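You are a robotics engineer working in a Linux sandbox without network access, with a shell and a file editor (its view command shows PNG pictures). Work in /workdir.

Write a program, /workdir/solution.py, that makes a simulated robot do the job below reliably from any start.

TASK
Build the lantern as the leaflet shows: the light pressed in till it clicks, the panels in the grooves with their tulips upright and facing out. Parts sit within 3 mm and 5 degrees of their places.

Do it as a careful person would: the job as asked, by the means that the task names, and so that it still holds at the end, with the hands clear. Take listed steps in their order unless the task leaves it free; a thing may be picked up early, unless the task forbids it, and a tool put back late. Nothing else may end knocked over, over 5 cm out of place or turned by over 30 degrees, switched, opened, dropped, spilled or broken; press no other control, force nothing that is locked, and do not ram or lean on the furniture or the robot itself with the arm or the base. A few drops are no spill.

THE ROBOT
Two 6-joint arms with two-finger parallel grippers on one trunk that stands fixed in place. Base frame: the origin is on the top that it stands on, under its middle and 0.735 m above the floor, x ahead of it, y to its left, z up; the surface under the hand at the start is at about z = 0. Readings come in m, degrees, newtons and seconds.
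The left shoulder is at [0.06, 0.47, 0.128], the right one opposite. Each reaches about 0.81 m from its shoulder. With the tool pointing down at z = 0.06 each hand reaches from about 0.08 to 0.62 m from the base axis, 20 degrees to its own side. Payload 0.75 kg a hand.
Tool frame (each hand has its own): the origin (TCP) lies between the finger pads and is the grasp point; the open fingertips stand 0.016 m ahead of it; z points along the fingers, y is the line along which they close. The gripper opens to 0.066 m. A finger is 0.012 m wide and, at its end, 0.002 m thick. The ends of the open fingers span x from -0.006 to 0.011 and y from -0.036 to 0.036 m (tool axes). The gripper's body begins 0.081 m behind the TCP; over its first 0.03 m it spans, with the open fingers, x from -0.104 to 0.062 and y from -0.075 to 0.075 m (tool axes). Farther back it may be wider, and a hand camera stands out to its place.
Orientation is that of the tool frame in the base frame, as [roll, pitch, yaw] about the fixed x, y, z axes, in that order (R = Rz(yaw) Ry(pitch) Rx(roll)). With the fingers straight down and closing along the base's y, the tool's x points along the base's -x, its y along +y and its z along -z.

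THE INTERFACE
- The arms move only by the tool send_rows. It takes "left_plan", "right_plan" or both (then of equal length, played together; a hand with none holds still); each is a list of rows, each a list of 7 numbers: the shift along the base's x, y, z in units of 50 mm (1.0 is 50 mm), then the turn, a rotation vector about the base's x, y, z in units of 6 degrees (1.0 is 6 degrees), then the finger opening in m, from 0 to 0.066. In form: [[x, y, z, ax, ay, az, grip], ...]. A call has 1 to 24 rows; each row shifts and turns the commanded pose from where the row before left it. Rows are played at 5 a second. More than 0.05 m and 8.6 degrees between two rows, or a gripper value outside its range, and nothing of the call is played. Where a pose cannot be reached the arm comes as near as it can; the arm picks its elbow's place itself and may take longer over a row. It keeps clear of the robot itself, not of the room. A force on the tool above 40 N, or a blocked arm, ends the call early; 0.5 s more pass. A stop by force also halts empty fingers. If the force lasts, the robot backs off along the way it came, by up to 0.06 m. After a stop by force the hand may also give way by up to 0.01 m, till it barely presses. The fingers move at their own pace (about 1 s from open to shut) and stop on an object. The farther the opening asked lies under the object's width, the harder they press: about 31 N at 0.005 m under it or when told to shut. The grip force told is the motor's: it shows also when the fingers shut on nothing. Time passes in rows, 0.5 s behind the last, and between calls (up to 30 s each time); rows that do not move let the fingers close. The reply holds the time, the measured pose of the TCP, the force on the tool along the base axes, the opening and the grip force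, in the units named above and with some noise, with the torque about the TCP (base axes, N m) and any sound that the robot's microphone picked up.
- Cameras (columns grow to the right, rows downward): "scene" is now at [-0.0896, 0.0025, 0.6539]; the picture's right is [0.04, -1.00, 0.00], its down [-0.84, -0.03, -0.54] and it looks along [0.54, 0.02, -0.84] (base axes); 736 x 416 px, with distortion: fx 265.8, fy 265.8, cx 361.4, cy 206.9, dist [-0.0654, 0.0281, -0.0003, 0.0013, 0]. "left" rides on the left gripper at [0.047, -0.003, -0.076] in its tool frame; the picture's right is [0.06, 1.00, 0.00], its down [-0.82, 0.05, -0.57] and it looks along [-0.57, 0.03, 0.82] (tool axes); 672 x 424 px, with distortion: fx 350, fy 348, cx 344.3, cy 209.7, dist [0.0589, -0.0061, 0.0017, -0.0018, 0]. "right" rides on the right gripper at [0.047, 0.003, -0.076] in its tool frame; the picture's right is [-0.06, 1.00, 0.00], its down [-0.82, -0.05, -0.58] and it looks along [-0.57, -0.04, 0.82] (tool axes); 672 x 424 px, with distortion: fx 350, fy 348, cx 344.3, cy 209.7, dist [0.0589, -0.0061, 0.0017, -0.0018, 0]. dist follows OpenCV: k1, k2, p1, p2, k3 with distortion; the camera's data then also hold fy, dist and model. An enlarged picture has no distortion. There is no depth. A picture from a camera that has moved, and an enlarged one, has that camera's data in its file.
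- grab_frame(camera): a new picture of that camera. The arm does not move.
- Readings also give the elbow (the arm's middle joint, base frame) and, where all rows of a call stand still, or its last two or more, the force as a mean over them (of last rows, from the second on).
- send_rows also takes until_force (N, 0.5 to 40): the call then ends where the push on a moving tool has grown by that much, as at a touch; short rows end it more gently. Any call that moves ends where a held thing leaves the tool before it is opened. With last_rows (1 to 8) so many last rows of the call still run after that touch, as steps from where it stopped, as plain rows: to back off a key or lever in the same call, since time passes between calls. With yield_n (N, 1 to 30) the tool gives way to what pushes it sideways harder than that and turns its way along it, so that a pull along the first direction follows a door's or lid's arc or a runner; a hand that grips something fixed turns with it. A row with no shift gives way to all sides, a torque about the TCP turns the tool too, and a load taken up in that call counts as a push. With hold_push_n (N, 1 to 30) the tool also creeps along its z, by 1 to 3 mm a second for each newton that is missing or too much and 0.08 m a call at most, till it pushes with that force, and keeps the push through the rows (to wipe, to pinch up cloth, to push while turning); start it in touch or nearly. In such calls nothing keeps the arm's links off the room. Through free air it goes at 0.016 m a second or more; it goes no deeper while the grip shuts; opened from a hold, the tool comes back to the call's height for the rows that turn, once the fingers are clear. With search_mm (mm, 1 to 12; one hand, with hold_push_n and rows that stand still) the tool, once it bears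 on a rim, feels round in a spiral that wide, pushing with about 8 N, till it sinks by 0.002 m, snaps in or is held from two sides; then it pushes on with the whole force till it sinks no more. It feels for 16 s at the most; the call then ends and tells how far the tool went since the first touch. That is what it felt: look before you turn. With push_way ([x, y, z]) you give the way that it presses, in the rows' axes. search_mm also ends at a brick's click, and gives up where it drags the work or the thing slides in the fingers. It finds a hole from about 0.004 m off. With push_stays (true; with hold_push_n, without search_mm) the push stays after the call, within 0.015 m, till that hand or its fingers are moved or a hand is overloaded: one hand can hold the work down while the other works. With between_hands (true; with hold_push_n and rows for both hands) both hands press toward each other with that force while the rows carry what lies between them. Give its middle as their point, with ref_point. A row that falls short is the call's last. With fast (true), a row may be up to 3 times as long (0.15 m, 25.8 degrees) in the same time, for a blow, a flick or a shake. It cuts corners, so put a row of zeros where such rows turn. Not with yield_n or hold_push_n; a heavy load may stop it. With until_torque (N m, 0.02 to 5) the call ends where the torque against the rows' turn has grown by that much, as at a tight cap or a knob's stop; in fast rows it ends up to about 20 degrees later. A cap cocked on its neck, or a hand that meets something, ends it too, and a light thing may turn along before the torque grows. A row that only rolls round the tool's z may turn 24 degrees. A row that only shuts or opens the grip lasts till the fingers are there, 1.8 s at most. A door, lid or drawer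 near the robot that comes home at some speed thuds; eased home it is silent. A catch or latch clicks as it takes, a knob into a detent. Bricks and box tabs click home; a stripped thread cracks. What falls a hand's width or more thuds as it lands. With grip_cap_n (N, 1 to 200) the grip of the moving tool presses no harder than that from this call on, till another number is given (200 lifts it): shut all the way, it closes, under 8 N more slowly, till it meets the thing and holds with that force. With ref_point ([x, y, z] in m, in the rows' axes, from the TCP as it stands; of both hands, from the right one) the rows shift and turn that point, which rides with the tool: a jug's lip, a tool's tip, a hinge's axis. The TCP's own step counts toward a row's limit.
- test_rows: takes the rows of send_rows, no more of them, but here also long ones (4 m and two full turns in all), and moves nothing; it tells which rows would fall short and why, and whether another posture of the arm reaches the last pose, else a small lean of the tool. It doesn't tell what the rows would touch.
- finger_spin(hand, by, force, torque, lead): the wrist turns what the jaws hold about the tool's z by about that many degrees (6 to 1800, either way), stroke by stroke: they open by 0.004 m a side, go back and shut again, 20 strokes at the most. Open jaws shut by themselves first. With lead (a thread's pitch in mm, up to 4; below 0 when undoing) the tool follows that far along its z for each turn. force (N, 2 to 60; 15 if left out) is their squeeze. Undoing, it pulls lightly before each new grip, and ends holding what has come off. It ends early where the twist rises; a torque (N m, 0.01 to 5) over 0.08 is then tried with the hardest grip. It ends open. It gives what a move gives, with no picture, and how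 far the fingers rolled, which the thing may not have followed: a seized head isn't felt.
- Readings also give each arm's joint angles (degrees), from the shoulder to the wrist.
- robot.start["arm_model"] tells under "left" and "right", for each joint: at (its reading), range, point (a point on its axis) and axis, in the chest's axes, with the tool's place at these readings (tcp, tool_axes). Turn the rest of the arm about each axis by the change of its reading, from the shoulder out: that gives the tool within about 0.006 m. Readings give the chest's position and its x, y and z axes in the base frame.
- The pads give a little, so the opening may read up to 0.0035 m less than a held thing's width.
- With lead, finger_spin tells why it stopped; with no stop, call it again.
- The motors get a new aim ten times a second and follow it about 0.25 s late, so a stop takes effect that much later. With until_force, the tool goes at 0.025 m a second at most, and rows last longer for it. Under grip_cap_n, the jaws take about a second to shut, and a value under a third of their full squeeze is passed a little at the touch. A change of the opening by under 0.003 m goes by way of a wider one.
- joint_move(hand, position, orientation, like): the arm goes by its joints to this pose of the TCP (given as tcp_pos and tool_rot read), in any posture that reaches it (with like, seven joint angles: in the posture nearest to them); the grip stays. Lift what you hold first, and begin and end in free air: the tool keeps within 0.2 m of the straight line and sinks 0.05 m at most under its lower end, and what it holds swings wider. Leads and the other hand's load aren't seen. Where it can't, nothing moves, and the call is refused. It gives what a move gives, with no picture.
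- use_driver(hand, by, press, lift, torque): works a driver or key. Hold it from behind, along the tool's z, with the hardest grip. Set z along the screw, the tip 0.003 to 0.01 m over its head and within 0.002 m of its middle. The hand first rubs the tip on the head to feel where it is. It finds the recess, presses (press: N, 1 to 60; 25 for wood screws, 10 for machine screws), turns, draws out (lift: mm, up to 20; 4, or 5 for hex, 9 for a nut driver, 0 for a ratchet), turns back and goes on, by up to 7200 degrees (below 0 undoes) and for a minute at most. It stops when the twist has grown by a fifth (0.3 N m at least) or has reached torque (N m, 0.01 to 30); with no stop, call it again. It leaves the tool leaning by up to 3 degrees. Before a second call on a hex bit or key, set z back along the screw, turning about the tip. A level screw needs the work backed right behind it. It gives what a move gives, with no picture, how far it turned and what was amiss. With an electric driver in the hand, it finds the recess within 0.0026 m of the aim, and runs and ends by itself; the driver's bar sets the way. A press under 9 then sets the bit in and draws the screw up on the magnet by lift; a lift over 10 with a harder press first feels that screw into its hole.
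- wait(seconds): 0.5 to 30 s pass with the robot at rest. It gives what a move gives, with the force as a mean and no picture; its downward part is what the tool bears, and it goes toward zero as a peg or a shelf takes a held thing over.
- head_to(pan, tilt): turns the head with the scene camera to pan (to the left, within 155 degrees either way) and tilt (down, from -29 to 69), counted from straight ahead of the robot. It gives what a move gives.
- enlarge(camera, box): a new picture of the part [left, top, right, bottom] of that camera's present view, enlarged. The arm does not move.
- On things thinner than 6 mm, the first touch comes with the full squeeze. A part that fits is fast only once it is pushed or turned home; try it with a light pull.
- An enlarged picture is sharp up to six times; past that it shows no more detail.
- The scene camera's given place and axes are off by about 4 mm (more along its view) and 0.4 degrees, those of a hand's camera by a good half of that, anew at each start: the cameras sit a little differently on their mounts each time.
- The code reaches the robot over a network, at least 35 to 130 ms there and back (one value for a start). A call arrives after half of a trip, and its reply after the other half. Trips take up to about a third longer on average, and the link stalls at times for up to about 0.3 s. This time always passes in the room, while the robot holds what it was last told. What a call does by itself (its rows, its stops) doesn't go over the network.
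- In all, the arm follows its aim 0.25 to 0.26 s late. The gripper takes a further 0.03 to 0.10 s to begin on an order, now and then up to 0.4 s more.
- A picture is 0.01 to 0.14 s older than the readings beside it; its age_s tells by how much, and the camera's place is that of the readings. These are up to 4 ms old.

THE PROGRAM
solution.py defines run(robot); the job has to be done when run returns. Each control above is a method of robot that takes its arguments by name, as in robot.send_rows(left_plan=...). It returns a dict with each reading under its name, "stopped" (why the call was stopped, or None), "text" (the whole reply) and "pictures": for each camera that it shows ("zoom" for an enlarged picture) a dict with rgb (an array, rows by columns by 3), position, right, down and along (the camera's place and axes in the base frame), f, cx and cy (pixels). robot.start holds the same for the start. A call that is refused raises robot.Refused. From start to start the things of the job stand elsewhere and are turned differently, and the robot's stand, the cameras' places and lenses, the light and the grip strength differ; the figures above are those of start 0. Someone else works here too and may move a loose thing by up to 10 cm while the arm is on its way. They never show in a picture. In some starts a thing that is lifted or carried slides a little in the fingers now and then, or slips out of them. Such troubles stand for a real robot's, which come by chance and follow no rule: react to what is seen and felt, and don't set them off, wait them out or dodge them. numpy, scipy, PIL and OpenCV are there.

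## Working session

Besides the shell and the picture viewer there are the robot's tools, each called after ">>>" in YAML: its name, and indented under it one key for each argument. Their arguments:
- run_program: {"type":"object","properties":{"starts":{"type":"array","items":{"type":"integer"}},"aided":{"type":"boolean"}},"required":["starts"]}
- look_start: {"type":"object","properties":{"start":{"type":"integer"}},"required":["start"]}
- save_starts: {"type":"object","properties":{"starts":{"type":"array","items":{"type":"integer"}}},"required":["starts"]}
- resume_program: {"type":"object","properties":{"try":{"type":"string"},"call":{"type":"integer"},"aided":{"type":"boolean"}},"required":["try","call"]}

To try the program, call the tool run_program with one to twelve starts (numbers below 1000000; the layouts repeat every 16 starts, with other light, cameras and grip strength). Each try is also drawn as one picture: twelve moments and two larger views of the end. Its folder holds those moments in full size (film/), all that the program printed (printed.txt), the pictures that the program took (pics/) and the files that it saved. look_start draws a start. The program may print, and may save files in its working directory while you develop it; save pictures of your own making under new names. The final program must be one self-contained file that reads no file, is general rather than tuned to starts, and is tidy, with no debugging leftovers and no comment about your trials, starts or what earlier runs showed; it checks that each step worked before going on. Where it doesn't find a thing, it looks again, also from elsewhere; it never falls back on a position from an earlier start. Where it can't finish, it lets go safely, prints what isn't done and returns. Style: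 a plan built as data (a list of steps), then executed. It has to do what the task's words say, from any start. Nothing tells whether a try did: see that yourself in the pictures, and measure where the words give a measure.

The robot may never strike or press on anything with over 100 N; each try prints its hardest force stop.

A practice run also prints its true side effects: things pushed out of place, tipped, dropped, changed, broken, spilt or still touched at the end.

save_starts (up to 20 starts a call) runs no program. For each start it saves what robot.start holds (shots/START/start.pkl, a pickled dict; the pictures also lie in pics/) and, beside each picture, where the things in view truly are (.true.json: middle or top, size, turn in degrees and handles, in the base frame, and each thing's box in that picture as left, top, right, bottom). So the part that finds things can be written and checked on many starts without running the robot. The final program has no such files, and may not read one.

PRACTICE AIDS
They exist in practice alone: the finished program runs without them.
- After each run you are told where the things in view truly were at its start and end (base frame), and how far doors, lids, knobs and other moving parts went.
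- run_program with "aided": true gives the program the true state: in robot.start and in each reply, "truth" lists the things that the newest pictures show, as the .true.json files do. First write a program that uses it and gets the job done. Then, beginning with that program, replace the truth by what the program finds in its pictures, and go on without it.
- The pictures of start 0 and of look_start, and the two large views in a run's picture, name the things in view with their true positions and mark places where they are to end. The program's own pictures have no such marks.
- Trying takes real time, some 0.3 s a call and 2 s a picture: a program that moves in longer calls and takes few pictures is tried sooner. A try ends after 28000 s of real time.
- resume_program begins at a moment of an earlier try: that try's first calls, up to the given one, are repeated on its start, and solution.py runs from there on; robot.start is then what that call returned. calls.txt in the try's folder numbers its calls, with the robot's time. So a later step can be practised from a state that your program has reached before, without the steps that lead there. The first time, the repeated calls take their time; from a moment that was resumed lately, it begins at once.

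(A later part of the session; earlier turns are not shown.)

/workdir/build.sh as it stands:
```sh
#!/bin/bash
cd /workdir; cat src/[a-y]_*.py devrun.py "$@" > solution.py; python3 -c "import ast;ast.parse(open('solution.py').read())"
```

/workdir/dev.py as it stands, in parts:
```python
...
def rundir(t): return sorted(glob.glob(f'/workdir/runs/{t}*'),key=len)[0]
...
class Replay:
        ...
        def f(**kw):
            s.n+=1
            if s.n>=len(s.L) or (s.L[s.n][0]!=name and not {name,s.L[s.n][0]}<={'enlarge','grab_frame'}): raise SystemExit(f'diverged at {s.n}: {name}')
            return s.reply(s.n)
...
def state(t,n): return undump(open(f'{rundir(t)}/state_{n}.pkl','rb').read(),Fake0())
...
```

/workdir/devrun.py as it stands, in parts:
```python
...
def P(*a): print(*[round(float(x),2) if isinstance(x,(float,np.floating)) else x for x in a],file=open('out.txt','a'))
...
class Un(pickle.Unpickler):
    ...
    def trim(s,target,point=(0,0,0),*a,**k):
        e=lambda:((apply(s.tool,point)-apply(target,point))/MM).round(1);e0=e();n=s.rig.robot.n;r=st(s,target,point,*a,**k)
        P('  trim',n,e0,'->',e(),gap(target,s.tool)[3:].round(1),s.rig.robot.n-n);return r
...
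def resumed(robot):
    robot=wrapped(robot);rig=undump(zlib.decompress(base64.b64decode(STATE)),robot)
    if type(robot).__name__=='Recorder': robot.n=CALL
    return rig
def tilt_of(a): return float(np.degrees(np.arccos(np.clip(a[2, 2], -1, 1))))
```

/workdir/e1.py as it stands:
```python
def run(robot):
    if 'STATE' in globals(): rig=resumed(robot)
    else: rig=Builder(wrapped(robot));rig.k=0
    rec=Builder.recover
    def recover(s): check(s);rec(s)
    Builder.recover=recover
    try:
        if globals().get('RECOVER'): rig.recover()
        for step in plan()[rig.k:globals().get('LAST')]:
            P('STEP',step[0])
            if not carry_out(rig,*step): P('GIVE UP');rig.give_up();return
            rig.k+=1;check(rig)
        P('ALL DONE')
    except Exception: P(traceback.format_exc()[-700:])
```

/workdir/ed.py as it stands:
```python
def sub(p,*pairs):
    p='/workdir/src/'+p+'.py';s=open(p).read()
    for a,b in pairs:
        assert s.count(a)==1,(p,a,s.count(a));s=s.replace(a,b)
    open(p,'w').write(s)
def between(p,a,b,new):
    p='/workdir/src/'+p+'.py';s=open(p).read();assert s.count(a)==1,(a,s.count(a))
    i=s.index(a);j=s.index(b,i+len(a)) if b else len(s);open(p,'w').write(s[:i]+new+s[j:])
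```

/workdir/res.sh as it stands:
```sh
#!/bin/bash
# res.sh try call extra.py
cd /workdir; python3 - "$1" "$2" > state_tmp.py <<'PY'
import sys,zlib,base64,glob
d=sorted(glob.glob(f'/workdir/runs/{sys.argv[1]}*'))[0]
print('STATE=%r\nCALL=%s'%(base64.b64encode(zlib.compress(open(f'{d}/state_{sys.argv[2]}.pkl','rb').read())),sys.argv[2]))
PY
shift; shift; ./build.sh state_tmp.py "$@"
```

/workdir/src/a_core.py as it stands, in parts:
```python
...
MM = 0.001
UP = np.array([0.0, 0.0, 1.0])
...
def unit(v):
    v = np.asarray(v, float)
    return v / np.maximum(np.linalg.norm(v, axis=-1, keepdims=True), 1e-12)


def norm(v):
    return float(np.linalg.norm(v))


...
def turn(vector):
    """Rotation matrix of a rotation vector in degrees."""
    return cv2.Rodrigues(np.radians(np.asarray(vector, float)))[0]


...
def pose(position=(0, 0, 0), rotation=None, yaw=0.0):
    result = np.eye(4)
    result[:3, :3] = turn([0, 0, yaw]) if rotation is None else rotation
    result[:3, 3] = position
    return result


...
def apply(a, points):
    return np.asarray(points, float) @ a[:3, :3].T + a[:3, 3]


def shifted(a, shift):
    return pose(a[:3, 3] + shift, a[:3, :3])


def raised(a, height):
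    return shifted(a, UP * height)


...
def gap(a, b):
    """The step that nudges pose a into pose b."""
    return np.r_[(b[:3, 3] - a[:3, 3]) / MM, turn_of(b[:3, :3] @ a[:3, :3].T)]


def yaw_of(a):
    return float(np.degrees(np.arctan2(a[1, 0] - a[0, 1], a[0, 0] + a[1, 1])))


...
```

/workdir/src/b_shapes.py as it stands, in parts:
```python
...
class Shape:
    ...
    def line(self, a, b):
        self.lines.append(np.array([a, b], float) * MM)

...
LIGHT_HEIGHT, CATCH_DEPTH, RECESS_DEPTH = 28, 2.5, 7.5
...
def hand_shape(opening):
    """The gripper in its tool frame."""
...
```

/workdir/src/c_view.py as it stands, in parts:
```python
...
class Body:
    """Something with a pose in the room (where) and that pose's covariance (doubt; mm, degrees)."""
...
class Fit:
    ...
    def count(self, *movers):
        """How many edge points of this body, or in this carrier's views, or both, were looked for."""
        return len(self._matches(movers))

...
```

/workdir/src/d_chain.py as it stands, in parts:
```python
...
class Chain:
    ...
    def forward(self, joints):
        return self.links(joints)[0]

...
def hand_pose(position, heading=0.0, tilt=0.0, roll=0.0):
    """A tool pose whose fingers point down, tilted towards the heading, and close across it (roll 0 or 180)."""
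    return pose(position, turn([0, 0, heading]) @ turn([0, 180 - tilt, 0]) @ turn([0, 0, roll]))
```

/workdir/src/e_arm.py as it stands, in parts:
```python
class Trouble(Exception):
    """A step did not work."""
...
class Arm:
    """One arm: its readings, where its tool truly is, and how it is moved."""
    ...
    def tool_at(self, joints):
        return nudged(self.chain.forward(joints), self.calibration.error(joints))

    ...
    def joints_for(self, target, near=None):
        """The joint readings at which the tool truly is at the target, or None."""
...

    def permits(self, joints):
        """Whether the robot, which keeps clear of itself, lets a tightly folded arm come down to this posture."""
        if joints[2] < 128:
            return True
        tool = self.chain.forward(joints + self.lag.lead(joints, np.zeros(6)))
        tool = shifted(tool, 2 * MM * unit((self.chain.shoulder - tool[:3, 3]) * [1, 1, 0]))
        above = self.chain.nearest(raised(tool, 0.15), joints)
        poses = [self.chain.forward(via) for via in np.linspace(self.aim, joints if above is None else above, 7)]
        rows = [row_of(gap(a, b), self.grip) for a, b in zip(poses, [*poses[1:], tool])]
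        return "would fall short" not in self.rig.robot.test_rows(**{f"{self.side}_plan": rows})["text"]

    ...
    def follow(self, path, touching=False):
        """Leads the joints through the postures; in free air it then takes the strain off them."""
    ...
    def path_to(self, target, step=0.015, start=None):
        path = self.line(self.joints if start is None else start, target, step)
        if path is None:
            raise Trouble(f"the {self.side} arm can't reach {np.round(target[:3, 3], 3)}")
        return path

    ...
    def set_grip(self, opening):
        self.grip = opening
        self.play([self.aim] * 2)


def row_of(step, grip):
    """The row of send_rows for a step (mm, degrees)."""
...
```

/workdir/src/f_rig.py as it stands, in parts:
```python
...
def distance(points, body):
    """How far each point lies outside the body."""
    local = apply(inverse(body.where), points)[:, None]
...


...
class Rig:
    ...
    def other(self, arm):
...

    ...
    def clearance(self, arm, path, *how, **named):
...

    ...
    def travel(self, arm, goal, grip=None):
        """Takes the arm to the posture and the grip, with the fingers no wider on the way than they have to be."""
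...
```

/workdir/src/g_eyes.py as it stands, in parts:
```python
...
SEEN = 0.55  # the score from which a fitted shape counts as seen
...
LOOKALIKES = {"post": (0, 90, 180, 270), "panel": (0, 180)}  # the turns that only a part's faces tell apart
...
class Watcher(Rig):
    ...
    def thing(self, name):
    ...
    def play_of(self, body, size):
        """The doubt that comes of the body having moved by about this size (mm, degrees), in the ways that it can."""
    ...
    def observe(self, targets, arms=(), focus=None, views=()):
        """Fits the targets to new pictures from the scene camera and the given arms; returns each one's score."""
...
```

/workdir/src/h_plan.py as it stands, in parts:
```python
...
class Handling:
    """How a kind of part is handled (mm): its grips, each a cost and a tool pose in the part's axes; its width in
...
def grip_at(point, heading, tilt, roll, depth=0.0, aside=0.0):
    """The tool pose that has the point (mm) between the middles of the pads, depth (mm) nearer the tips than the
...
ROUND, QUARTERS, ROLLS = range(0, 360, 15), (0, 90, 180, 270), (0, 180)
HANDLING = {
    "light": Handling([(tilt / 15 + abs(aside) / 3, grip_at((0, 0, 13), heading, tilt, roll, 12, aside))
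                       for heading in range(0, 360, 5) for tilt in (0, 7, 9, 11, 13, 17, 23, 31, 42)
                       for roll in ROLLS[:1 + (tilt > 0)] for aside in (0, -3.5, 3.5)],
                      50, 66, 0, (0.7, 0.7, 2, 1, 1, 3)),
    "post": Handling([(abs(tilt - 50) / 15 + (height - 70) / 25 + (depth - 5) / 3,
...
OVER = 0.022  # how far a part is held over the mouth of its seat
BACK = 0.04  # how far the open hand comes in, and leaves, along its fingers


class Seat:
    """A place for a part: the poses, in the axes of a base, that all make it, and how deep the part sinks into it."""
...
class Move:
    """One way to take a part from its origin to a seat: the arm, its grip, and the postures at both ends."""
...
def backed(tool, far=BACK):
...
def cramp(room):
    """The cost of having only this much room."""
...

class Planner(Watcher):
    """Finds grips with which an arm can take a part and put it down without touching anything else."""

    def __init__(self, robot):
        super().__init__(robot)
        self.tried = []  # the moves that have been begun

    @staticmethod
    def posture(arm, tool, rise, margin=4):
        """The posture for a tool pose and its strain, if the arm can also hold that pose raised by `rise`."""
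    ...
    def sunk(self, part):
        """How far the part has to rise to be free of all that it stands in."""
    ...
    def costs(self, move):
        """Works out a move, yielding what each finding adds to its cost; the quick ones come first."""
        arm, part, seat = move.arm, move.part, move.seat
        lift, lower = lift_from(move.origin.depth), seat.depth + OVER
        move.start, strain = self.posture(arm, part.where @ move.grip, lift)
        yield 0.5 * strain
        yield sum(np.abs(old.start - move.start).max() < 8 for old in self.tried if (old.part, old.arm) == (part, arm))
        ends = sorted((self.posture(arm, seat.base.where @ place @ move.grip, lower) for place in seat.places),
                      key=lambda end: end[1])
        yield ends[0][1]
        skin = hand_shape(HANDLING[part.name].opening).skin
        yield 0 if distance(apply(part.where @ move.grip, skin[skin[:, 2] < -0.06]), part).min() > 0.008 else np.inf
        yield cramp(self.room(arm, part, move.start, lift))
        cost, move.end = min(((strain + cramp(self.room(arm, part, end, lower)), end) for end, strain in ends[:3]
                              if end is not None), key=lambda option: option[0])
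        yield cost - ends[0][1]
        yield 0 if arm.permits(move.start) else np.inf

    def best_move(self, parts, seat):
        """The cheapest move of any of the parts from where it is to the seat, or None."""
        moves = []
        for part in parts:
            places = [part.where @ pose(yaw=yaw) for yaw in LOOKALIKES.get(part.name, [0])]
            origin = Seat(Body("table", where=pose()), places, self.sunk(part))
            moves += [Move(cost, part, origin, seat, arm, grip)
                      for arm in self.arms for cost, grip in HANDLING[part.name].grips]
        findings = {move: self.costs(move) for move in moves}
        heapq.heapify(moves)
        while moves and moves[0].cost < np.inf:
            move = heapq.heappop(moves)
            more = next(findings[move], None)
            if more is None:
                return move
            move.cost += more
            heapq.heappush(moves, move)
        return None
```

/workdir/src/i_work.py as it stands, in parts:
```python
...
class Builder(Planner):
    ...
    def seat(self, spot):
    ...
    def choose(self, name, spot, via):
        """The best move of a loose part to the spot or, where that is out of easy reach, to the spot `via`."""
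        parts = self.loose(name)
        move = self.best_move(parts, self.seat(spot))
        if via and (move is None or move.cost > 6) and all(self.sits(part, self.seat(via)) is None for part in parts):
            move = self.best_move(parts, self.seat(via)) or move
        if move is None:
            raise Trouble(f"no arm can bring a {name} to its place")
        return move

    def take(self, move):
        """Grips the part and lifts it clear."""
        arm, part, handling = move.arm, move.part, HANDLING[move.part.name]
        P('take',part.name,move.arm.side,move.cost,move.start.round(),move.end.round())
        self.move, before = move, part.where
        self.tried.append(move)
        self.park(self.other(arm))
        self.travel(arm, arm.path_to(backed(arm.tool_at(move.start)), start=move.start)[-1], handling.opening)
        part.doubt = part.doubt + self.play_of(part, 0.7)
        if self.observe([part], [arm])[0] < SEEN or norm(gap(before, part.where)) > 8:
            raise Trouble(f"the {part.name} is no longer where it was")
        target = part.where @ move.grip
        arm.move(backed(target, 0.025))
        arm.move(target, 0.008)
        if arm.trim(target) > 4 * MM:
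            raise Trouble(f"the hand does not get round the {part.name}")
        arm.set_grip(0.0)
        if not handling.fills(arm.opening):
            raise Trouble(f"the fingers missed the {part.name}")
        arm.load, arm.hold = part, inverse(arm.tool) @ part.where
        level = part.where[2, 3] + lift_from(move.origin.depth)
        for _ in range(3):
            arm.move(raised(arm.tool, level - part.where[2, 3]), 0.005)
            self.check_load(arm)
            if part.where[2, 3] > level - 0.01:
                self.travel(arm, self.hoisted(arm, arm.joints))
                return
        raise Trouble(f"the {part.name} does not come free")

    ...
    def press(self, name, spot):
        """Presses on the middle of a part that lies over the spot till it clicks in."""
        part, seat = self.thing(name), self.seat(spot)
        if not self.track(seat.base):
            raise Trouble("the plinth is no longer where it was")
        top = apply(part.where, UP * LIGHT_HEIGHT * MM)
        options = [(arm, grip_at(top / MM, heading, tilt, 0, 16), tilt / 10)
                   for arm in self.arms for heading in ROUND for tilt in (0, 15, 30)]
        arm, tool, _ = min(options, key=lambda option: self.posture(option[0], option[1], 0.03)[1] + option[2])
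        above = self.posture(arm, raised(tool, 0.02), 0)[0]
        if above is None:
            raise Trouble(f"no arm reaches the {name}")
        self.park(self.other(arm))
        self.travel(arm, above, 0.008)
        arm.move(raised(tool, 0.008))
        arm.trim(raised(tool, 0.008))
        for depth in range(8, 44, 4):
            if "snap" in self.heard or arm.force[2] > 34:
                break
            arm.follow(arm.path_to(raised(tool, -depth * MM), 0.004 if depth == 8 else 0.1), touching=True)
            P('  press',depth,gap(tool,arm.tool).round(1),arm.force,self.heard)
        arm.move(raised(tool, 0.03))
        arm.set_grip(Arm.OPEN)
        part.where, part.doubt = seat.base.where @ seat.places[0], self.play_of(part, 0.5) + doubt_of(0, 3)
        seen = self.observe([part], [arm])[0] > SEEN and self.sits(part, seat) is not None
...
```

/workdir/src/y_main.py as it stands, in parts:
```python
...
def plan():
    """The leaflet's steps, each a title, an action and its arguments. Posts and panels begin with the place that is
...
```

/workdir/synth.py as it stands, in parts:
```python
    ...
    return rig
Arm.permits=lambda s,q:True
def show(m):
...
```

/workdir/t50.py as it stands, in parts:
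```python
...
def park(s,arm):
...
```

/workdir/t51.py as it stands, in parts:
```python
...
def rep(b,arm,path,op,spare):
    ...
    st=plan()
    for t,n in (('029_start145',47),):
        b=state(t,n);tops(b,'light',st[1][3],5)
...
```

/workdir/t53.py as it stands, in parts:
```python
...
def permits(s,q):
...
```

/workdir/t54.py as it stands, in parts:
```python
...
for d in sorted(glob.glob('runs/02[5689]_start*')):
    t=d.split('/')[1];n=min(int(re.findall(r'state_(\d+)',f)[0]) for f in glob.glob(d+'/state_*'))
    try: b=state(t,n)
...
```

```bash
cd /workdir && grep -h "take light" runs/0{28,29,33}_*/out.txt | awk '{printf "%s ",$4}'; echo; cp -r src old/src_033; cat > /tmp/e.py <<'E'
from ed import *
between('h_plan','    def best_move(self, parts, seat):',None,'''    def best_move(self, parts, seat, limit=np.inf):
        """The cheapest move of any of the parts from where it is to the seat, or None."""
        moves = []
        for part in parts:
            places = [part.where @ pose(yaw=yaw) for yaw in LOOKALIKES.get(part.name, [0])]
            origin = Seat(Body("table", where=pose()), places, self.sunk(part))
            moves += [Move(cost, part, origin, seat, arm, grip)
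                      for arm in self.arms for cost, grip in HANDLING[part.name].grips]
        return cheapest(moves, self.costs, limit)

    def shove_costs(self, move):
        """Works out a push, as costs() does a move."""
        arm, light, goal = move.arm, move.part, move.seat.places[0]
        others = [body for body in self.things + self.fixtures if body is not light]
        before, after = (min(distance(apply(where, [0.1 * UP]), body)[0] for body in others)
                         for where in (move.origin.places[0], goal))
        yield max(0.0, 0.11 - after) / 0.015 if after > before + 0.01 else np.inf
        move.start, strain = self.posture(arm, move.origin.places[0] @ move.grip, 0.03)
        yield strain
        skin = apply(raised(light.where, 5 * MM), light.shape.skin)
        swept = np.vstack(np.linspace(skin, skin + goal[:3, 3] - light.where[:3, 3], 4))
        stroke = arm.line(move.start, goal @ move.grip)
        yield 0 if stroke and all(distance(swept, body).min() > 2 * MM for body in others) else np.inf
        ways = [stroke, *(arm.line(end, backed(arm.tool_at(end))) for end in (move.start, stroke[-1]))]
        yield 0 if all(ways) else np.inf
        yield cramp(self.clearance(arm, sum(ways, [move.start]), POKE, spare=[light], enough=0.012, alone=True))
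        yield 0 if all(arm.permits(joints, POKE) for joints in [move.start, *stroke]) else np.inf

    def best_shove(self, light):
        """The cheapest move in which the fingertips push the light into the open, or None."""
        moves, table = [], Body("table", where=pose())
        for tilt, roll in itertools.product(range(-45, 31, 15), ROLLS):
            grips = (grip_at((-back, 0, 11), 0, tilt, roll, 16) for back in itertools.count(30))
            grip = next(one for one in grips
                        if distance(light.shape.skin, Body("hand", hand_shape(POKE), one)).min() > 4 * MM)
            for arm, yaw in itertools.product(self.arms, range(0, 360, 5)):
                start = pose(light.where[:3, 3], yaw=yaw)
                ends = (Seat(table, [start @ pose((far, 0, 0))], 0) for far in (0, 0.075))
                moves.append(Move(abs(tilt) / 30, light, *ends, arm, grip))
        return cheapest(moves, self.shove_costs)
''')
sub('h_plan',('''class Planner(Watcher):''','''def cheapest(moves, costs, limit=np.inf):
    """The cheapest move under the limit, or None; the costs of each are worked out only as far as need be."""
    findings = {move: costs(move) for move in moves}
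    heapq.heapify(moves)
    while moves and moves[0].cost < limit:
        move = heapq.heappop(moves)
        more = next(findings[move], None)
        if more is None:
            return move
        move.cost += more
        heapq.heappush(moves, move)
    return None


class Planner(Watcher):'''),
('''along its fingers
''','''along its fingers
POKE = 0.008  # the opening with which the fingertips push and press
'''),
("arm.permits(move.start) else","arm.permits(move.start, HANDLING[part.name].opening) else"))
sub('e_arm',("def permits(self, joints):","def permits(self, joints, opening):"),("row_of(gap(a, b), self.grip) for a, b in zip(poses, [*poses[1:], tool])","row_of(gap(a, b), opening) for a, b in zip(poses, [*poses[1:], tool])"))
E
PYTHONPATH=. python3 /tmp/e.py; sed -i 's/Arm.permits=lambda s,q:True/Arm.permits=lambda s,q,o:True/' synth.py; cat > t55.py <<'E'
from t51 import *
def rad(s,q,o): return min(norm((apply(s.chain.forward(q),(0.003,y,0.006))-s.chain.shoulder)[:2]) for y in(-o/2-.006,o/2+.006))
Arm.permits=lambda s,q,o: q[2]<128 or rad(s,q,o)>.129
for t,n in (('033_start177',49),('029_start145',47)):
    b=state(t,n);t0=time.time();m=b.best_shove(b.thing('light'));print(time.time()-t0)
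    if m:
        a=m.arm;st=[m.start,*a.line(m.start,m.seat.places[0]@m.grip)]
        print(m.cost,yaw_of(m.seat.places[0]),m.grip.round(3)[:3],m.start.round(),m.seat.places[0][:3,3]/MM,rep(b,a,st,POKE,m.part),[round(rad(a,q,POKE),3) for q in st])
        m.part.where=m.seat.places[0];m=b.best_move([m.part],b.seat(plan()[1][3]));print(show(m),m.start.round(),time.time()-t0)
E
python3 t55.py
```

```text
3.18 3.87 4.09 4.52 4.58 4.75 1.76 2.07 2.6 1.99 1.71 3.57 5.68 6.14 1.99 1.82 1.84 1.55 1.52 1.87 3.72 6.58 1.75 1.91 2.62 1.98 3.49 3.35 10.28 10.49 11.53 13.4 
10.851615190505981
5.620330525094115 150.0 [[ 0.87  0.    0.5  -0.04]
 [ 0.   -1.    0.   -0.  ]
 [ 0.5   0.   -0.87  0.02]] [ 10.  -7. 146.  21.  66.  26.] [  83.79 -320.4     9.86] panel board 7.6@[ -5 -10  16] foot 5.3@[   7  -76 -103] panel 4.0@[ 21  62 -70] [0.146, 0.14, 0.136, 0.134, 0.133, 0.134]
r2.9 t7 [ 79. -20. 151.   2.  56.   6.] 95.96184396743774
9.650802612304688
3.9348652811648934 -45.000000000000014 [[-0.87  0.   -0.5  -0.04]
 [ 0.    1.    0.    0.  ]
 [ 0.5   0.   -0.87  0.02]] [ 29. -20. 159.  36.  57.  49.] [ 207.73 -405.8    10.63] panel board 8.4@[ -5 -10  16] panel 10.5@[ 32  57 -71] foot 6.6@[-21 -76 -92] [0.151, 0.146, 0.142, 0.139, 0.137, 0.136, 0.137]
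r1.7 t0 [ 23. -25. 154.   1.  51.  -3.] 53.84114050865173
```

```bash
cd /workdir && cat > /tmp/e.py <<'E'
from ed import *
between('h_plan','def grip_at(','ROUND, QUARTERS','''def grip_at(point, heading, tilt, roll, depth):
    """The tool pose that has the point (mm) between the pads, depth (mm) nearer the tips than the TCP."""
    return hand_pose(np.array(point) * MM, heading, tilt, roll) @ pose(np.array([-3, 0, -depth]) * MM)


''')
between('h_plan','    "light": Handling(','    "post": Handling','''    "light": Handling([(tilt / 15, grip_at((0, 0, 13), heading, tilt, roll, 12)) for heading in range(0, 360, 10)
                       for tilt in (0, 6, 12, 17, 23, 31, 42) for roll in ROLLS[:1 + (tilt > 0)]],
                      50, 66, 0, (0.7, 0.7, 2, 1, 1, 3)),
''')
E
PYTHONPATH=. python3 /tmp/e.py; cat > t55.py <<'E'
from t51 import *
import dev
def rad(s,q,o): return min(norm((apply(s.chain.forward(q),(0.003,y,0.006))-s.chain.shoulder)[:2]) for y in(-o/2-.006,o/2+.006))
Arm.permits=lambda s,q,o: q[2]<128 or rad(s,q,o)>.127
def allof(moves,costs,limit=np.inf):
    for m in moves:
        for c in costs(m):
            m.cost+=c;m.log=getattr(m,'log',[])+[round(float(c),1)]
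            if m.cost>12: break
    return sorted(moves)[:9]
for t,n in (('033_start177',49),('029_start145',47),('033_start161',None)):
    n=n or min(int(f.split('_')[-1][:-4]) for f in glob.glob(rundir(t)+'/state_*'))
    b=state(t,n);t0=time.time();ch=dev.cheapest;dev.cheapest=allof;M=b.best_shove(b.thing('light'));dev.cheapest=ch;print(t,time.time()-t0,b.thing('light').where[:3,3]/MM)
    for m in M:
        if m.cost>12: break
        a=m.arm;st=[m.start,*a.line(m.start,m.seat.places[0]@m.grip)]
        print(round(m.cost,1),m.log,round(yaw_of(m.seat.places[0])),m.grip.round(2)[0,[0,2,3]],m.start.round(),rep(b,a,st,POKE,m.part),min(round(rad(a,q,POKE),3) for q in st))
E
python3 t55.py | cut -c1-220
```

```text
033_start177 11.833931684494019 [ 148.74 -357.9     9.86]
5.6 [1.8, 0.4, 0.0, 0.0, 2.4, 0.0] 150 [ 0.87  0.5  -0.04] [ 10.  -7. 146.  21.  66.  26.] panel board 7.6@[ -5 -10  16] foot 5.3@[   7  -76 -103] panel 4.0@[ 21  62 -70] 0.133
6.2 [2.1, 0.4, 0.0, 0.0, 2.6, 0.0] 145 [ 0.87  0.5  -0.04] [  8.  -8. 148.  23.  66.  27.] panel board 7.6@[ -5 -10  16] foot 3.8@[ -7 -76 -92] panel 9.1@[ 21  62 -70] 0.134
6.7 [0.9, 1.7, 0.0, 0.0, 2.6, 0.0] -35 [ 0.71 -0.71 -0.05] [  21.   -8.  157.   40.   67. -154.] panel board 6.4@[11 10 16] panel 6.7@[-21 -62 -70] foot 3.8@[-21  76 -81] 0.134
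7.2 [2.1, 1.5, 0.0, 0.0, 2.6, 0.0] 145 [-0.87  0.5  -0.04] [  10.  -11.  149.   23.   66. -151.] panel board 8.0@[11 10 16] foot 3.8@[   7   76 -103] panel 3.8@[-21 -62 -70] 0.134
10.4 [1.3, 0.7, 0.0, 0.0, 7.4, 0.0] -40 [-0.87 -0.5  -0.04] [ 29. -20. 158.  34.  59.  45.] panel board 7.6@[ -5 -10  16] panel 4.2@[ 21  62 -70] foot 1.7@[  -7  -76 -103] 0.134
10.9 [1.3, 0.8, 0.0, 0.0, 7.4, 0.0] -40 [-0.71 -0.71 -0.06] [ 20.  -7. 159.  44.  64.  26.] panel board 5.9@[ -5 -10  16] panel 6.8@[ 21  62 -70] foot 1.7@[  7 -76 -92] lid 9.5@[-106   17  -92] 0.134
11.1 [1.3, 1.4, 0.0, 0.0, 7.4, 0.0] -40 [ 0.87 -0.5  -0.04] [  31.  -22.  158.   34.   59. -133.] panel board 8.0@[11 10 16] panel 2.4@[-21 -62 -70] foot 1.7@[   7   76 -103] 0.134
11.9 [1.3, 1.7, 0.0, 0.0, 7.4, 0.0] -40 [ 0.71 -0.71 -0.05] [  19.  -10.  158.   42.   65. -152.] panel board 6.4@[11 10 16] panel 12.0@[-29 -60 -61] foot 1.7@[ 21  76 -70] 0.134
029_start145 13.231240510940552 [ 154.69 -352.77   10.63]
3.9 [1.2, 0.8, 0.0, 0.0, 1.0, 0.0] -45 [-0.87 -0.5  -0.04] [ 29. -20. 159.  36.  57.  49.] panel board 8.4@[ -5 -10  16] panel 10.5@[ 32  57 -71] foot 6.6@[-21 -76 -92] 0.136
4.0 [0.8, 0.8, 0.0, 0.0, 1.0, 0.0] -40 [-0.71 -0.71 -0.06] [ 21.  -7. 158.  45.  64.  27.] panel board 6.6@[ -5 -10  16] panel 7.3@[ 28  59 -67] foot 9.3@[  21  -76 -103] lid 8.0@[-106   17 -104] 0.137
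4.2 [2.2, 0.4, 0.0, 0.0, 0.5, 0.0] 145 [ 0.87  0.5  -0.04] [  9.  -8. 148.  23.  66.  29.] panel board 8.4@[ -5 -10  16] foot 11.2@[  7 -76 -81] panel 9.6@[ 21  62 -70] 0.137
4.3 [0.8, 0.7, 0.0, 0.0, 1.7, 0.0] -40 [-0.87 -0.5  -0.04] [ 29. -19. 158.  35.  58.  46.] panel board 8.4@[ -5 -10  16] panel 4.9@[ 21  62 -70] foot 9.3@[ -21  -76 -103] 0.137
4.5 [1.2, 0.8, 0.0, 0.0, 1.0, 0.0] -45 [-0.71 -0.71 -0.06] [ 20.  -8. 159.  47.  62.  29.] panel board 6.6@[ -5 -10  16] panel 12.1@[ 31  56 -64] foot 6.7@[  7 -76 -92] lid 10.8@[-106   17 -104] 0.137
4.6 [0.6, 1.7, 0.0, 0.0, 0.8, 0.0] -35 [ 0.71 -0.71 -0.05] [  21.   -7.  156.   40.   67. -154.] panel board 7.2@[11 10 16] panel 7.2@[-21 -62 -70] foot 11.2@[  7  76 -92] 0.135
4.6 [1.2, 1.4, 0.0, 0.0, 1.0, 0.0] -45 [ 0.87 -0.5  -0.04] [  30.  -22.  159.   36.   57. -130.] panel board 8.8@[11 10 16] panel 7.2@[-28 -57 -69] foot 6.6@[ -21   76 -103] 0.135
4.8 [0.8, 1.7, 0.0, 0.0, 0.8, 0.0] -40 [ 0.71 -0.71 -0.05] [  19.   -8.  158.   43.   65. -152.] panel board 7.2@[11 10 16] panel 12.5@[-29 -59 -60] foot 9.2@[   7   76 -103] 0.136
5.4 [1.9, 0.4, 0.0, 0.0, 2.1, 0.0] 150 [ 0.87  0.5  -0.04] [ 11.  -7. 146.  22.  66.  27.] panel board 8.4@[ -5 -10  16] foot 12.5@[ 21 -76 -92] panel 4.3@[ 21  62 -70] 0.136
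033_start161 12.800248384475708 [ 151.85 -358.76    9.85]
5.2 [2.0, 0.4, 0.0, 0.0, 1.7, 0.0] 145 [ 0.87  0.5  -0.04] [  8.  -8. 148.  23.  65.  28.] panel board 7.6@[ -5 -10  16] foot 5.0@[  7 -76 -81] panel 7.4@[ 21  62 -70] 0.135
5.6 [0.7, 1.7, 0.0, 0.0, 1.7, 0.0] -35 [ 0.71 -0.71 -0.05] [  21.   -8.  157.   40.   67. -154.] panel board 6.4@[11 10 16] panel 5.1@[-25 -63 -66] foot 4.9@[  7  76 -70] 0.134
6.8 [1.1, 0.8, 0.0, 0.0, 3.4, 0.0] -40 [-0.71 -0.71 -0.06] [ 21.  -7. 159.  44.  64.  26.] panel board 5.8@[ -5 -10  16] panel 5.2@[ 21  62 -70] foot 3.1@[  7 -76 -70] lid 8.4@[-114   13  -98] 0.135
6.9 [1.7, 0.4, 0.0, 0.0, 3.7, 0.0] 150 [ 0.87  0.5  -0.04] [ 11.  -7. 146.  21.  66.  26.] panel board 7.6@[ -5 -10  16] foot 6.2@[ 21 -76 -92] panel 2.9@[ 21  62 -70] 0.134
7.7 [1.1, 0.7, 0.0, 0.0, 4.9, 0.0] -40 [-0.87 -0.5  -0.04] [ 29. -19. 158.  34.  58.  45.] panel board 7.6@[-5 -4 16] panel 2.4@[ 21  62 -70] foot 3.1@[ 21 -76 -70] 0.135
7.7 [1.1, 1.7, 0.0, 0.0, 3.4, 0.0] -40 [ 0.71 -0.71 -0.05] [  19.   -9.  158.   43.   65. -152.] panel board 6.4@[11 10 16] panel 10.5@[-28 -60 -63] foot 3.2@[  7  76 -81] 0.134
9.9 [2.0, 1.5, 0.0, 0.0, 5.4, 0.0] 145 [-0.87  0.5  -0.04] [   9.  -10.  149.   23.   66. -151.] panel board 8.0@[11 10 16] foot 5.0@[ -7  76 -92] panel 2.2@[-21 -62 -70] 0.134
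```

```bash
cd /workdir && cat > /tmp/e.py <<'E'
from ed import *
between('h_plan','    def shove_costs(self, move):',None,'''    def poke_costs(self, move):
        """Works out a move of the fingertips on top of a part, as costs() does one with a grip."""
        arm = move.arm
        move.start, strain = self.posture(arm, move.part.where @ move.grip, 0.03)
        yield strain
        stroke = arm.line(move.start, move.seat.places[0] @ move.grip)
        ways = stroke and [stroke, *(arm.line(end, backed(arm.tool_at(end))) for end in (move.start, stroke[-1]))]
        yield 0 if ways and all(ways) else np.inf
        yield cramp(self.clearance(arm, sum(ways, [move.start]), POKE, spare=[move.part], enough=0.012, alone=True))
        yield 0 if arm.permits(move.start, POKE) else np.inf

    def best_poke(self, light, shift):
        """The cheapest move in which the fingertips bear on the light's top and take it along by the shift."""
        point = UP * LIGHT_HEIGHT - 8 * unit(shift) @ light.where[:3, :3]
        ends = [Seat(TABLE, [where], 0) for where in (light.where, shifted(light.where, shift))]
        moves = [Move(tilt / 20, light, *ends, arm, grip_at(point, heading, tilt, roll, 16)) for arm in self.arms
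                 for heading in range(0, 360, 10) for tilt in (0, 15, 30, 40) for roll in ROLLS[:1 + (tilt > 0)]]
        return cheapest(moves, self.poke_costs)

    def ways_out(self, light):
        """The shifts by which the light can slide to more open ground, the best first."""
        others = [body for body in self.things + self.fixtures if body is not light]
        skin = apply(raised(light.where, 5 * MM), light.shape.skin)

        def space(points):
            return min(distance(np.vstack(points), body).min() for body in others)

        def openness(shift):
            return space([light.where[:3, 3] + shift + 0.12 * UP])

        shifts = [turn([0, 0, yaw]) @ (0.07, 0, 0) for yaw in ROUND]
        return sorted((shift for shift in shifts if space(np.linspace(skin, skin + shift, 4)) > 2 * MM
                       and openness(shift) > openness(0) + 0.015), key=openness, reverse=True)
''')
sub('h_plan',('Seat(Body("table", where=pose()), places','Seat(TABLE, places'),
('push and press\n','push and press\nTABLE = Body("table", where=pose())\n'))
between('i_work','        top = apply(part.where, UP * LIGHT_HEIGHT * MM)','        for depth in range(8, 44, 4):','''        move = self.best_poke(part, np.zeros(3))
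        if move is None:
            raise Trouble(f"no arm reaches the {name}")
        arm, tool = move.arm, self.approach(move, POKE)
        arm.move(raised(tool, 0.008))
        arm.trim(raised(tool, 0.008))
''')
between('i_work','    def take(self, move):','        arm.move(backed(target, 0.025))','''    def approach(self, move, opening):
        """Takes the hand close to the part and looks at it once more; returns the tool's pose at the part."""
        arm, part, before = move.arm, move.part, move.part.where
        self.park(self.other(arm))
        self.travel(arm, arm.path_to(backed(arm.tool_at(move.start)), start=move.start)[-1], opening)
        part.doubt = part.doubt + self.play_of(part, 0.7)
        if self.observe([part], [arm])[0] < SEEN or norm(gap(before, part.where)) > 8:
            raise Trouble(f"the {part.name} is no longer where it was")
        return part.where @ move.grip

    def draw_out(self, light):
        """Slides a light that stands too cramped for a grip to more open ground, with the fingertips on its top."""
        move = next(filter(None, (self.best_poke(light, shift) for shift in self.ways_out(light)[:3])), None)
        if move is None:
            return
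        arm, shift = move.arm, move.seat.places[0][:3, 3] - light.where[:3, 3]
        P('draw',move.cost,move.start.round(),shift/MM)
        tool = self.approach(move, POKE)
        arm.move(raised(tool, 0.008), 0.008)
        arm.trim(raised(tool, 0.008))
        for target in (raised(tool, -0.004), raised(shifted(tool, shift), -0.004)):
            arm.follow(arm.path_to(target, 0.004), touching=True)
            P('  drag',gap(target,arm.tool).round(1),arm.force)
        arm.move(backed(arm.tool), 0.008)
        light.where, light.doubt = shifted(light.where, shift), self.play_of(light, 3.0)
        if self.observe([light], [arm])[0] < SEEN:
            raise Trouble("the light has not followed the fingers")

    def take(self, move):
        """Grips the part and lifts it clear."""
        arm, part, handling = move.arm, move.part, HANDLING[move.part.name]
        P('take',part.name,move.arm.side,move.cost,move.start.round(),move.end.round())
        self.move = move
        self.tried.append(move)
        target = self.approach(move, handling.opening)
''')
sub('i_work',('''        move = self.best_move(parts, self.seat(spot))
''','''        if name == "light" and self.best_move(parts, self.seat(spot), 4.5) is None:
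            self.draw_out(parts[0])
        move = self.best_move(parts, self.seat(spot))
'''))
E
PYTHONPATH=. python3 /tmp/e.py; cat > t55.py <<'E'
from t51 import *
def rad(s,q,o): return min(norm((apply(s.chain.forward(q),(0.003,y,0.006))-s.chain.shoulder)[:2]) for y in(-o/2-.006,o/2+.006))
Arm.permits=lambda s,q,o: q[2]<128 or rad(s,q,o)>.127
for t,n in (('033_start177',49),('029_start145',47),('033_start161',None)):
    n=n or min(int(f.split('_')[-1][:-4]) for f in glob.glob(rundir(t)+'/state_*'))
    b=state(t,n);t0=time.time();l=b.thing('light');W=b.ways_out(l);print([(w/MM).round()[:2] for w in W]);m=b.best_poke(l,W[0])
    a=m.arm;st=[m.start,*a.line(m.start,m.seat.places[0]@m.grip)]
    print(round(m.cost,1),m.start.round(),180-tilt_of(m.grip),rep(b,a,st,POKE,m.part),min(round(rad(a,q,POKE),3) for q in st),time.time()-t0)
    l.where=m.seat.places[0];m=b.best_move([l],b.seat(plan()[1][3]));print(show(m),m.start.round(),time.time()-t0)
E
python3 t55.py | cut -c1-220
```

```text
[array([ 61., -35.]), array([ 68., -18.]), array([ 49., -49.])]
2.0 [ 22. -13. 148.  22.  70.  29.] 30.0 panel 11.0@[-17  87 -82] 0.136 4.728777170181274
r1.8 t0 [ 27. -22. 152.   1.  50.   5.] 19.670402765274048
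[array([ 61., -35.]), array([ 49., -49.]), array([ 68., -18.])]
1.3 [ 33. -26. 153.  16.  62.  54.] 15.0 foot 12.6@[ 21 -76 -70] 0.137 2.7315917015075684
r1.7 t0 [ 28. -21. 152.   1.  50.  -3.] 16.747318029403687
[array([ 61., -35.]), array([ 49., -49.]), array([ 68., -18.]), array([-61.,  35.])]
2.0 [ 23. -13. 148.  22.  70.  29.] 30.0 panel 11.5@[-21  76 -70] 0.136 4.3489367961883545
r1.8 t0 [ 27. -22. 152.   1.  50.   6.] 22.420761823654175
```

```bash
cd /workdir && echo "LAST=3" > /tmp/last.py && ./res.sh 033_start177 49 /tmp/last.py e1.py
```

```text
(no output)
```

>>> resume_program:
  try: "033_start177"
  call: 49

```text
start 177: the program ran to its end; ended at 423 s after 269 calls; force stops 0; side effects: none; picture: runs/034_start177/film.png
truly, at the start (base frame, m): lantern plinth middle [0.216, -0.025, 0.014], turned -90.0 degrees; grooved post middle [0.161, 0.351, 0.089], turned 0.0 degrees; tulip panel middle [0.164, -0.245, 0.073], turned -90.0 degrees; grooved post middle [0.161, 0.287, 0.089], turned 0.0 degrees; tulip panel middle [0.234, -0.245, 0.073], turned -90.0 degrees; grooved post middle [0.161, 0.223, 0.089], turned -180.0 degrees; tulip panel middle [0.304, -0.245, 0.073], turned -90.0 degrees; grooved post middle [0.161, 0.159, 0.089], turned -90.0 degrees; tulip panel middle [0.374, -0.245, 0.073], turned -90.0 degrees; top frame middle [0.311, 0.255, 0.026], turned -90.0 degrees; lantern lid middle [0.338, -0.457, 0.025], turned 66.0 degrees; puck light middle [0.149, -0.358, 0.023], turned 121.0 degrees; post board middle [0.266, 0.255, 0.013], turned -90.0 degrees; lantern leaflet middle [0.526, 0.065, 0.133], turned -91.0 degrees; panel board middle [0.266, -0.305, 0.013], turned -90.0 degrees
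truly, at the end (base frame, m): lantern plinth middle [0.216, -0.025, 0.014], turned -90.0 degrees; grooved post middle [0.161, 0.351, 0.089], turned 0.0 degrees; tulip panel middle [0.164, -0.245, 0.073], turned -90.0 degrees; grooved post middle [0.161, 0.287, 0.089], turned 0.0 degrees; tulip panel middle [0.234, -0.245, 0.073], turned -90.0 degrees; grooved post middle [0.161, 0.223, 0.089], turned -180.0 degrees; tulip panel middle [0.304, -0.245, 0.073], turned -90.0 degrees; grooved post middle [0.161, 0.159, 0.089], turned -90.0 degrees; tulip panel middle [0.374, -0.245, 0.073], turned -90.0 degrees; top frame middle [0.311, 0.255, 0.026], turned -90.0 degrees; lantern lid middle [0.338, -0.457, 0.025], turned 66.0 degrees; puck light middle [0.216, -0.025, 0.034], turned -60.0 degrees; panel board middle [0.266, -0.305, 0.013], turned -90.0 degrees; post board middle [0.266, 0.255, 0.013], turned -90.0 degrees; lantern leaflet middle [0.526, 0.065, 0.133], turned -91.0 degrees
lay the light in its recess: no arm can bring a light to its place
lay the light in its recess: the right arm was stopped: out of reach
```

```bash
cd /workdir && cat runs/034*/out.txt | grep -v "realign\|route" | cut -c1-170
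```

```text
STEP lay the light in its recess
TROUBLE 117 lay the light in its recess no arm can bring a light to its place
state 117 95 MB
  obs 119 plinth 0.92 [-0.2 -0.1  0.  -0.  -0.   0. ] 0.1s
  obs 120 post board 0.66 [-0.   0.1 -0.  -0.   0.  -0.1] 0.5s
  obs 121 panel board 0.67 [ 0.1  0.2 -0.   0.   0.  -0. ] 0.5s
  obs 122 light 0.89 [ 0.2 -0.2 -0.3  0.1 -0.1  0. ] 0.1s
  obs 123 post 0.92 [ 0.1  0.1 -0.1  0.  -0.  -0.2] 0.1s
  obs 124 post 0.93 [-0.   0.1 -0.1  0.   0.   0.2] 0.2s
  obs 125 post 0.85 [ 0.1  0.1 -0.   0.  -0.  -0.3] 0.1s
  obs 126 post 0.85 [ 0.1  0.1 -0.1 -0.   0.  -0.2] 0.2s
  obs 127 panel 0.97 [ 0.2 -0.6  1.1  0.1  0.8  0.5] 0.3s
  obs 128 panel 0.97 [-0.1  0.1 -0.4  0.2  0.1  0.2] 0.3s
  obs 129 panel 0.95 [-0.2  0.1 -0.3  0.4  0.2  0.3] 0.2s
  obs 130 panel 0.95 [ 0.3 -0.1  0.3  0.3 -0.3  0.3] 0.2s
  obs 131 frame 0.95 [-0.  -0.   0.1 -0.   0.   0. ] 0.3s
  obs 132 lid 0.92 [ 0.1 -0.2 -0.3  0.1  0.1  0.1] 0.1s
take light right 10.47 [ 59. -21. 152.  -6.  59. 151.] [ 69.  22.  95.   6.  52. -25.]
  obs 193 light 0.86 [ 0.1 -0.2  0.1 -0.3 -0.3  0. ] r[ 0.4 -1.4  1.   0.   0.1  0.1] 1.6s
TROUBLE 195 lay the light in its recess the right arm was stopped: out of reach
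state 195 180 MB
  obs 200 plinth 0.92 [-0.4  0.1  0.  -0.  -0.  -0. ] 0.1s
  obs 201 post board 0.66 [-0.   0.1 -0.  -0.   0.  -0.1] 0.4s
  obs 202 panel board 0.66 [ 0.   0.2 -0.   0.   0.  -0. ] 0.5s
  obs 203 light 0.89 [ 0.3 -0.3 -0.7  0.1 -0.  -0. ] 0.3s
  obs 204 post 0.92 [ 0.1  0.1 -0.1  0.  -0.  -0.3] 0.2s
  obs 205 post 0.93 [-0.   0.1 -0.1  0.   0.1  0.2] 0.2s
  obs 206 post 0.85 [ 0.1  0.1 -0.   0.1 -0.  -0.3] 0.2s
  obs 207 post 0.83 [ 0.   0.  -0.1 -0.   0.  -0.2] 0.2s
  obs 208 panel 0.97 [ 0.2 -0.6  1.1  0.1  0.8  0.5] 0.3s
  obs 209 panel 0.97 [-0.1  0.1 -0.4  0.2  0.1  0.2] 0.3s
  obs 210 panel 0.94 [-0.2  0.1 -0.3  0.4  0.2  0.3] 0.4s
  obs 211 panel 0.95 [ 0.3 -0.1  0.3  0.3 -0.3  0.3] 0.3s
  obs 212 frame 0.95 [-0.  -0.   0.1 -0.   0.  -0. ] 0.3s
  obs 213 lid 0.92 [ 0.1 -0.2 -0.3  0.1  0.1  0.1] 0.1s
take light right 10.03 [ 60. -20. 152.  -6.  59. 152.] [ 69.  22.  95.   6.  52. -26.]
  obs 264 light 0.83 [ 0.  -0.1 -0.1 -0.2  0.1 -0. ] r[ 0.1  0.1  0.1 -0.1  0.1 -0. ] 1.1s
  trim 266 [0.2 0.5 1.5] -> [0.2 0.5 1.5] [-0.1  0.1 -0.1] 0
  obs 270 light 0.76 [ 0.7  0.   0.1  0.1 -0.2 -0. ] r[ 0.2 -0.3 -0.1  0.1 -0.1 -0. ] 0.6s
  obs 277 plinth 0.92 [-0.4  0.1 -0.   0.  -0.  -0. ] 0.1s
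  obs 281 light 0.73 [ 0.3  0.6 -0.2 -0.6  0.9 -0. ] r[ 0.4  0.6  0.4 -0.1  0.1 -0. ] l[ 0.1 -0.1  0.4  0.2 -0.2 -0.2] 3.2s
  trim 282 [ 1.   0.4 -0.5] -> [ 0.7 -0.3 -0.3] [-0.4 -0.1 -0.1] 3
  obs 289 light 0.74 [-0.4 -0.1  0.2 -0.2 -0.2 -0. ] r[-0.2  0.1  0.1 -0.1  0.  -0. ] l[-0.3 -0.2 -0.3 -0.   0.1  0.1] 2.2s
  obs 293 light 0.77 [ 0.5 -0.3 -0.1  0.3 -0.2  0. ] r[ 0.3 -0.3 -0.1  0.  -0.  -0. ] l[0. 0. 0. 0. 0. 0.] 0.8s
  stab [ 0.2 -0.2 -1.8 -0.3 -0.2 -0.4] [-0.9 -2.3  6.9]
  obs 300 light 0.78 [ 0.2 -0.2  0.7 -0.  -0.3  0. ] r[ 0.  -0.1  0.1 -0.   0.   0. ] l[0. 0. 0. 0. 0. 0.] 1.1s
  DONE [-0.  -0.1  0.6 -0.  -0.3  0. ] 
state 300 254 MB
STEP press the light in
  obs 301 plinth 0.90 [-0.  -0.1  0.   0.  -0.   0. ] 0.1s
  obs 308 light 0.79 [ 0.2  0.1 -0.2  0.3  0.1  0. ] r[ 0.8 -0.1 -0.1 -0.   0.1  0.1] 1.0s
  trim 309 [-1.3 -0.3  0.7] -> [-0.2 -0.3  0.7] [-0.1 -0.2  0. ] 1
  press 8 [ 0.5  1.2 -1.5  0.5 -0.4  0.1] [-0.7  0.4 10.1] 
  press 12 [ 0.2  1.2 -3.7  0.4 -0.4  0.1] [-1.  -3.7 12. ] 
  press 16 [-0.3 -0.5 -5.8  0.1 -0.2  0.1] [-1.1 -1.8 19. ] heard: snap
  obs 318 light 0.79 [-0.  -0.   0.2 -0.1  0.1  0. ] r[-0.3  0.3  0.3 -0.   0.  -0. ] 0.9s
  DONE [ 0.   0.   0.2 -0.1  0.2  0. ] heard: snap
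state 318 254 MB
ALL DONE
```

```bash
cd /workdir && cat > e5.py <<'E'
def run(robot):
    b=resumed(robot);part=b.thing('light');arm=b.arms[1]
    b.fixtures=[f for f in b.fixtures if f.name!='foot']
    b.park(arm);arm.set_grip(POKE)
    for off in (-8,0,10):
     for roll in (180,):
      P('off',off,'roll',roll)
      for heading in range(130,200,10):
        o=[]
        for tilt in (0,15,30,40,50,60):
            g=pose(yaw=-yaw_of(part.where))@grip_at((off*.87,-off*.5 if off<0 else off*.6,28),heading,tilt,roll,16)
            q=arm.joints_for(part.where@g,np.array([0,0,90,0,60,0]))
            if q is None or q[4]<0: o.append('     --     ');continue
            r=b.clearance(arm,[q],POKE,spare=[part],enough=.02,alone=True)
            o.append('%5.1f%s%5d '%(r/MM,'+' if arm.permits(q,POKE) else 'x',q[2]))
        P(heading,'|'.join(o))
E
./res.sh 033_start177 49 e5.py
```

```text
(no output)
```

>>> resume_program:
  try: "033_start177"
  call: 49

```text
start 177: the program ran to its end; ended at 115 s after 127 calls; force stops 0; side effects: none; picture: runs/035_start177/film.png
truly, at the start (base frame, m): lantern plinth middle [0.216, -0.025, 0.014], turned -90.0 degrees; grooved post middle [0.161, 0.351, 0.089], turned 0.0 degrees; tulip panel middle [0.164, -0.245, 0.073], turned -90.0 degrees; grooved post middle [0.161, 0.287, 0.089], turned 0.0 degrees; tulip panel middle [0.234, -0.245, 0.073], turned -90.0 degrees; grooved post middle [0.161, 0.223, 0.089], turned -180.0 degrees; tulip panel middle [0.304, -0.245, 0.073], turned -90.0 degrees; grooved post middle [0.161, 0.159, 0.089], turned -90.0 degrees; tulip panel middle [0.374, -0.245, 0.073], turned -90.0 degrees; top frame middle [0.311, 0.255, 0.026], turned -90.0 degrees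; lantern lid middle [0.338, -0.457, 0.025], turned 66.0 degrees; puck light middle [0.149, -0.358, 0.023], turned 121.0 degrees; post board middle [0.266, 0.255, 0.013], turned -90.0 degrees; lantern leaflet middle [0.526, 0.065, 0.133], turned -91.0 degrees; panel board middle [0.266, -0.305, 0.013], turned -90.0 degrees
truly, at the end (base frame, m): lantern plinth middle [0.216, -0.025, 0.014], turned -90.0 degrees; grooved post middle [0.161, 0.351, 0.089], turned 0.0 degrees; tulip panel middle [0.164, -0.245, 0.073], turned -90.0 degrees; grooved post middle [0.161, 0.287, 0.089], turned 0.0 degrees; tulip panel middle [0.234, -0.245, 0.073], turned -90.0 degrees; grooved post middle [0.161, 0.223, 0.089], turned -180.0 degrees; tulip panel middle [0.304, -0.245, 0.073], turned -90.0 degrees; grooved post middle [0.161, 0.159, 0.089], turned -90.0 degrees; tulip panel middle [0.374, -0.245, 0.073], turned -90.0 degrees; top frame middle [0.311, 0.255, 0.026], turned -90.0 degrees; lantern lid middle [0.338, -0.457, 0.025], turned 66.0 degrees; puck light middle [0.149, -0.358, 0.023], turned 121.0 degrees; panel board middle [0.266, -0.305, 0.013], turned -90.0 degrees; post board middle [0.266, 0.255, 0.013], turned -90.0 degrees
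```

```bash
cd /workdir && cat runs/035*/out.txt
```

```text
  route 1 2 27 [23. 23.]
off -8 roll 180
130 -14.3+  154 | 20.0x  155 | 20.0x  155 | 20.0x  154 | 20.0x  153 |  3.7x  151 
140 -13.3+  154 | 20.0+  154 | 20.0+  152 | 20.0+  151 | 14.3x  149 | -3.5x  146 
150 -12.5+  154 | 15.0+  152 | 20.0+  150 | 20.0+  147 | 14.1+  145 | -3.1+  142 
160 -12.3+  154 |  4.1+  151 | 11.0+  147 | 10.9+  144 | 10.9+  142 | -4.2+  139 
170 -12.9+  154 | -4.7+  149 |  0.6+  145 | -1.9+  142 | -2.0+  138 | -3.8+  135 
180 -10.6+  153 |-15.1+  148 |  4.1+  143 | -1.3+  139 | -9.1+  136 |-15.6+  132 
190 -10.3+  153 |-15.5+  147 | -6.1+  141 |  3.4+  137 | -2.3+  133 |-10.2+  130 
off 0 roll 180
130  -8.8+  154 | 20.0+  155 | 20.0x  154 | 20.0x  153 | 20.0x  151 | -0.5x  149 
140  -7.9+  154 | 20.0+  153 | 20.0+  151 | 20.0+  150 | 13.7x  147 | -2.9+  145 
150  -7.1+  154 | 20.0+  152 | 20.0+  149 | 20.0+  146 |  9.6+  144 | -4.9+  141 
160 -10.0+  154 | 11.7+  150 | 12.4+  146 | 12.3+  143 |  7.9+  140 | -7.2+  137 
170 -10.3+  153 |  1.6+  149 |  1.0+  144 |  0.8+  141 |  0.8+  137 | -7.6+  134 
180 -10.5+  153 | -8.4+  148 |  5.6+  142 | -6.6+  138 |-12.9+  135 |-12.9+  131 
190  -5.4+  153 |-15.6+  147 | -0.7+  140 | -1.3+  136 | -7.0+  132 |-13.3+  129 
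off 10 roll 180
130   1.8+  152 | 19.7+  153 | 20.0+  153 | 20.0+  151 | 16.1x  150 | -1.4x  148 
140   2.6+  152 | 17.2+  152 | 17.9+  150 | 20.0+  148 |  9.1+  146 | -5.1+  143 
150   3.4+  152 | 11.9+  150 | 11.8+  147 | 12.3+  144 |  5.0+  142 | -9.3+  139 
160  -5.4+  152 |  4.4+  148 |  3.8+  144 |  3.7+  141 |  3.8+  138 |-11.2+  135 
170 -12.8+  152 |  7.8+  147 | -6.4+  142 | -6.5+  139 | -5.6+  135 |-10.6+  132 
180 -12.9+  152 | -0.3+  146 | -1.0+  140 |-12.7+  136 |-14.1+  132 | -6.4+  129 
190  -9.1+  152 | -9.6+  145 |  2.3+  138 | -6.6+  134 |-14.4+  130 |-16.1+  126 
```

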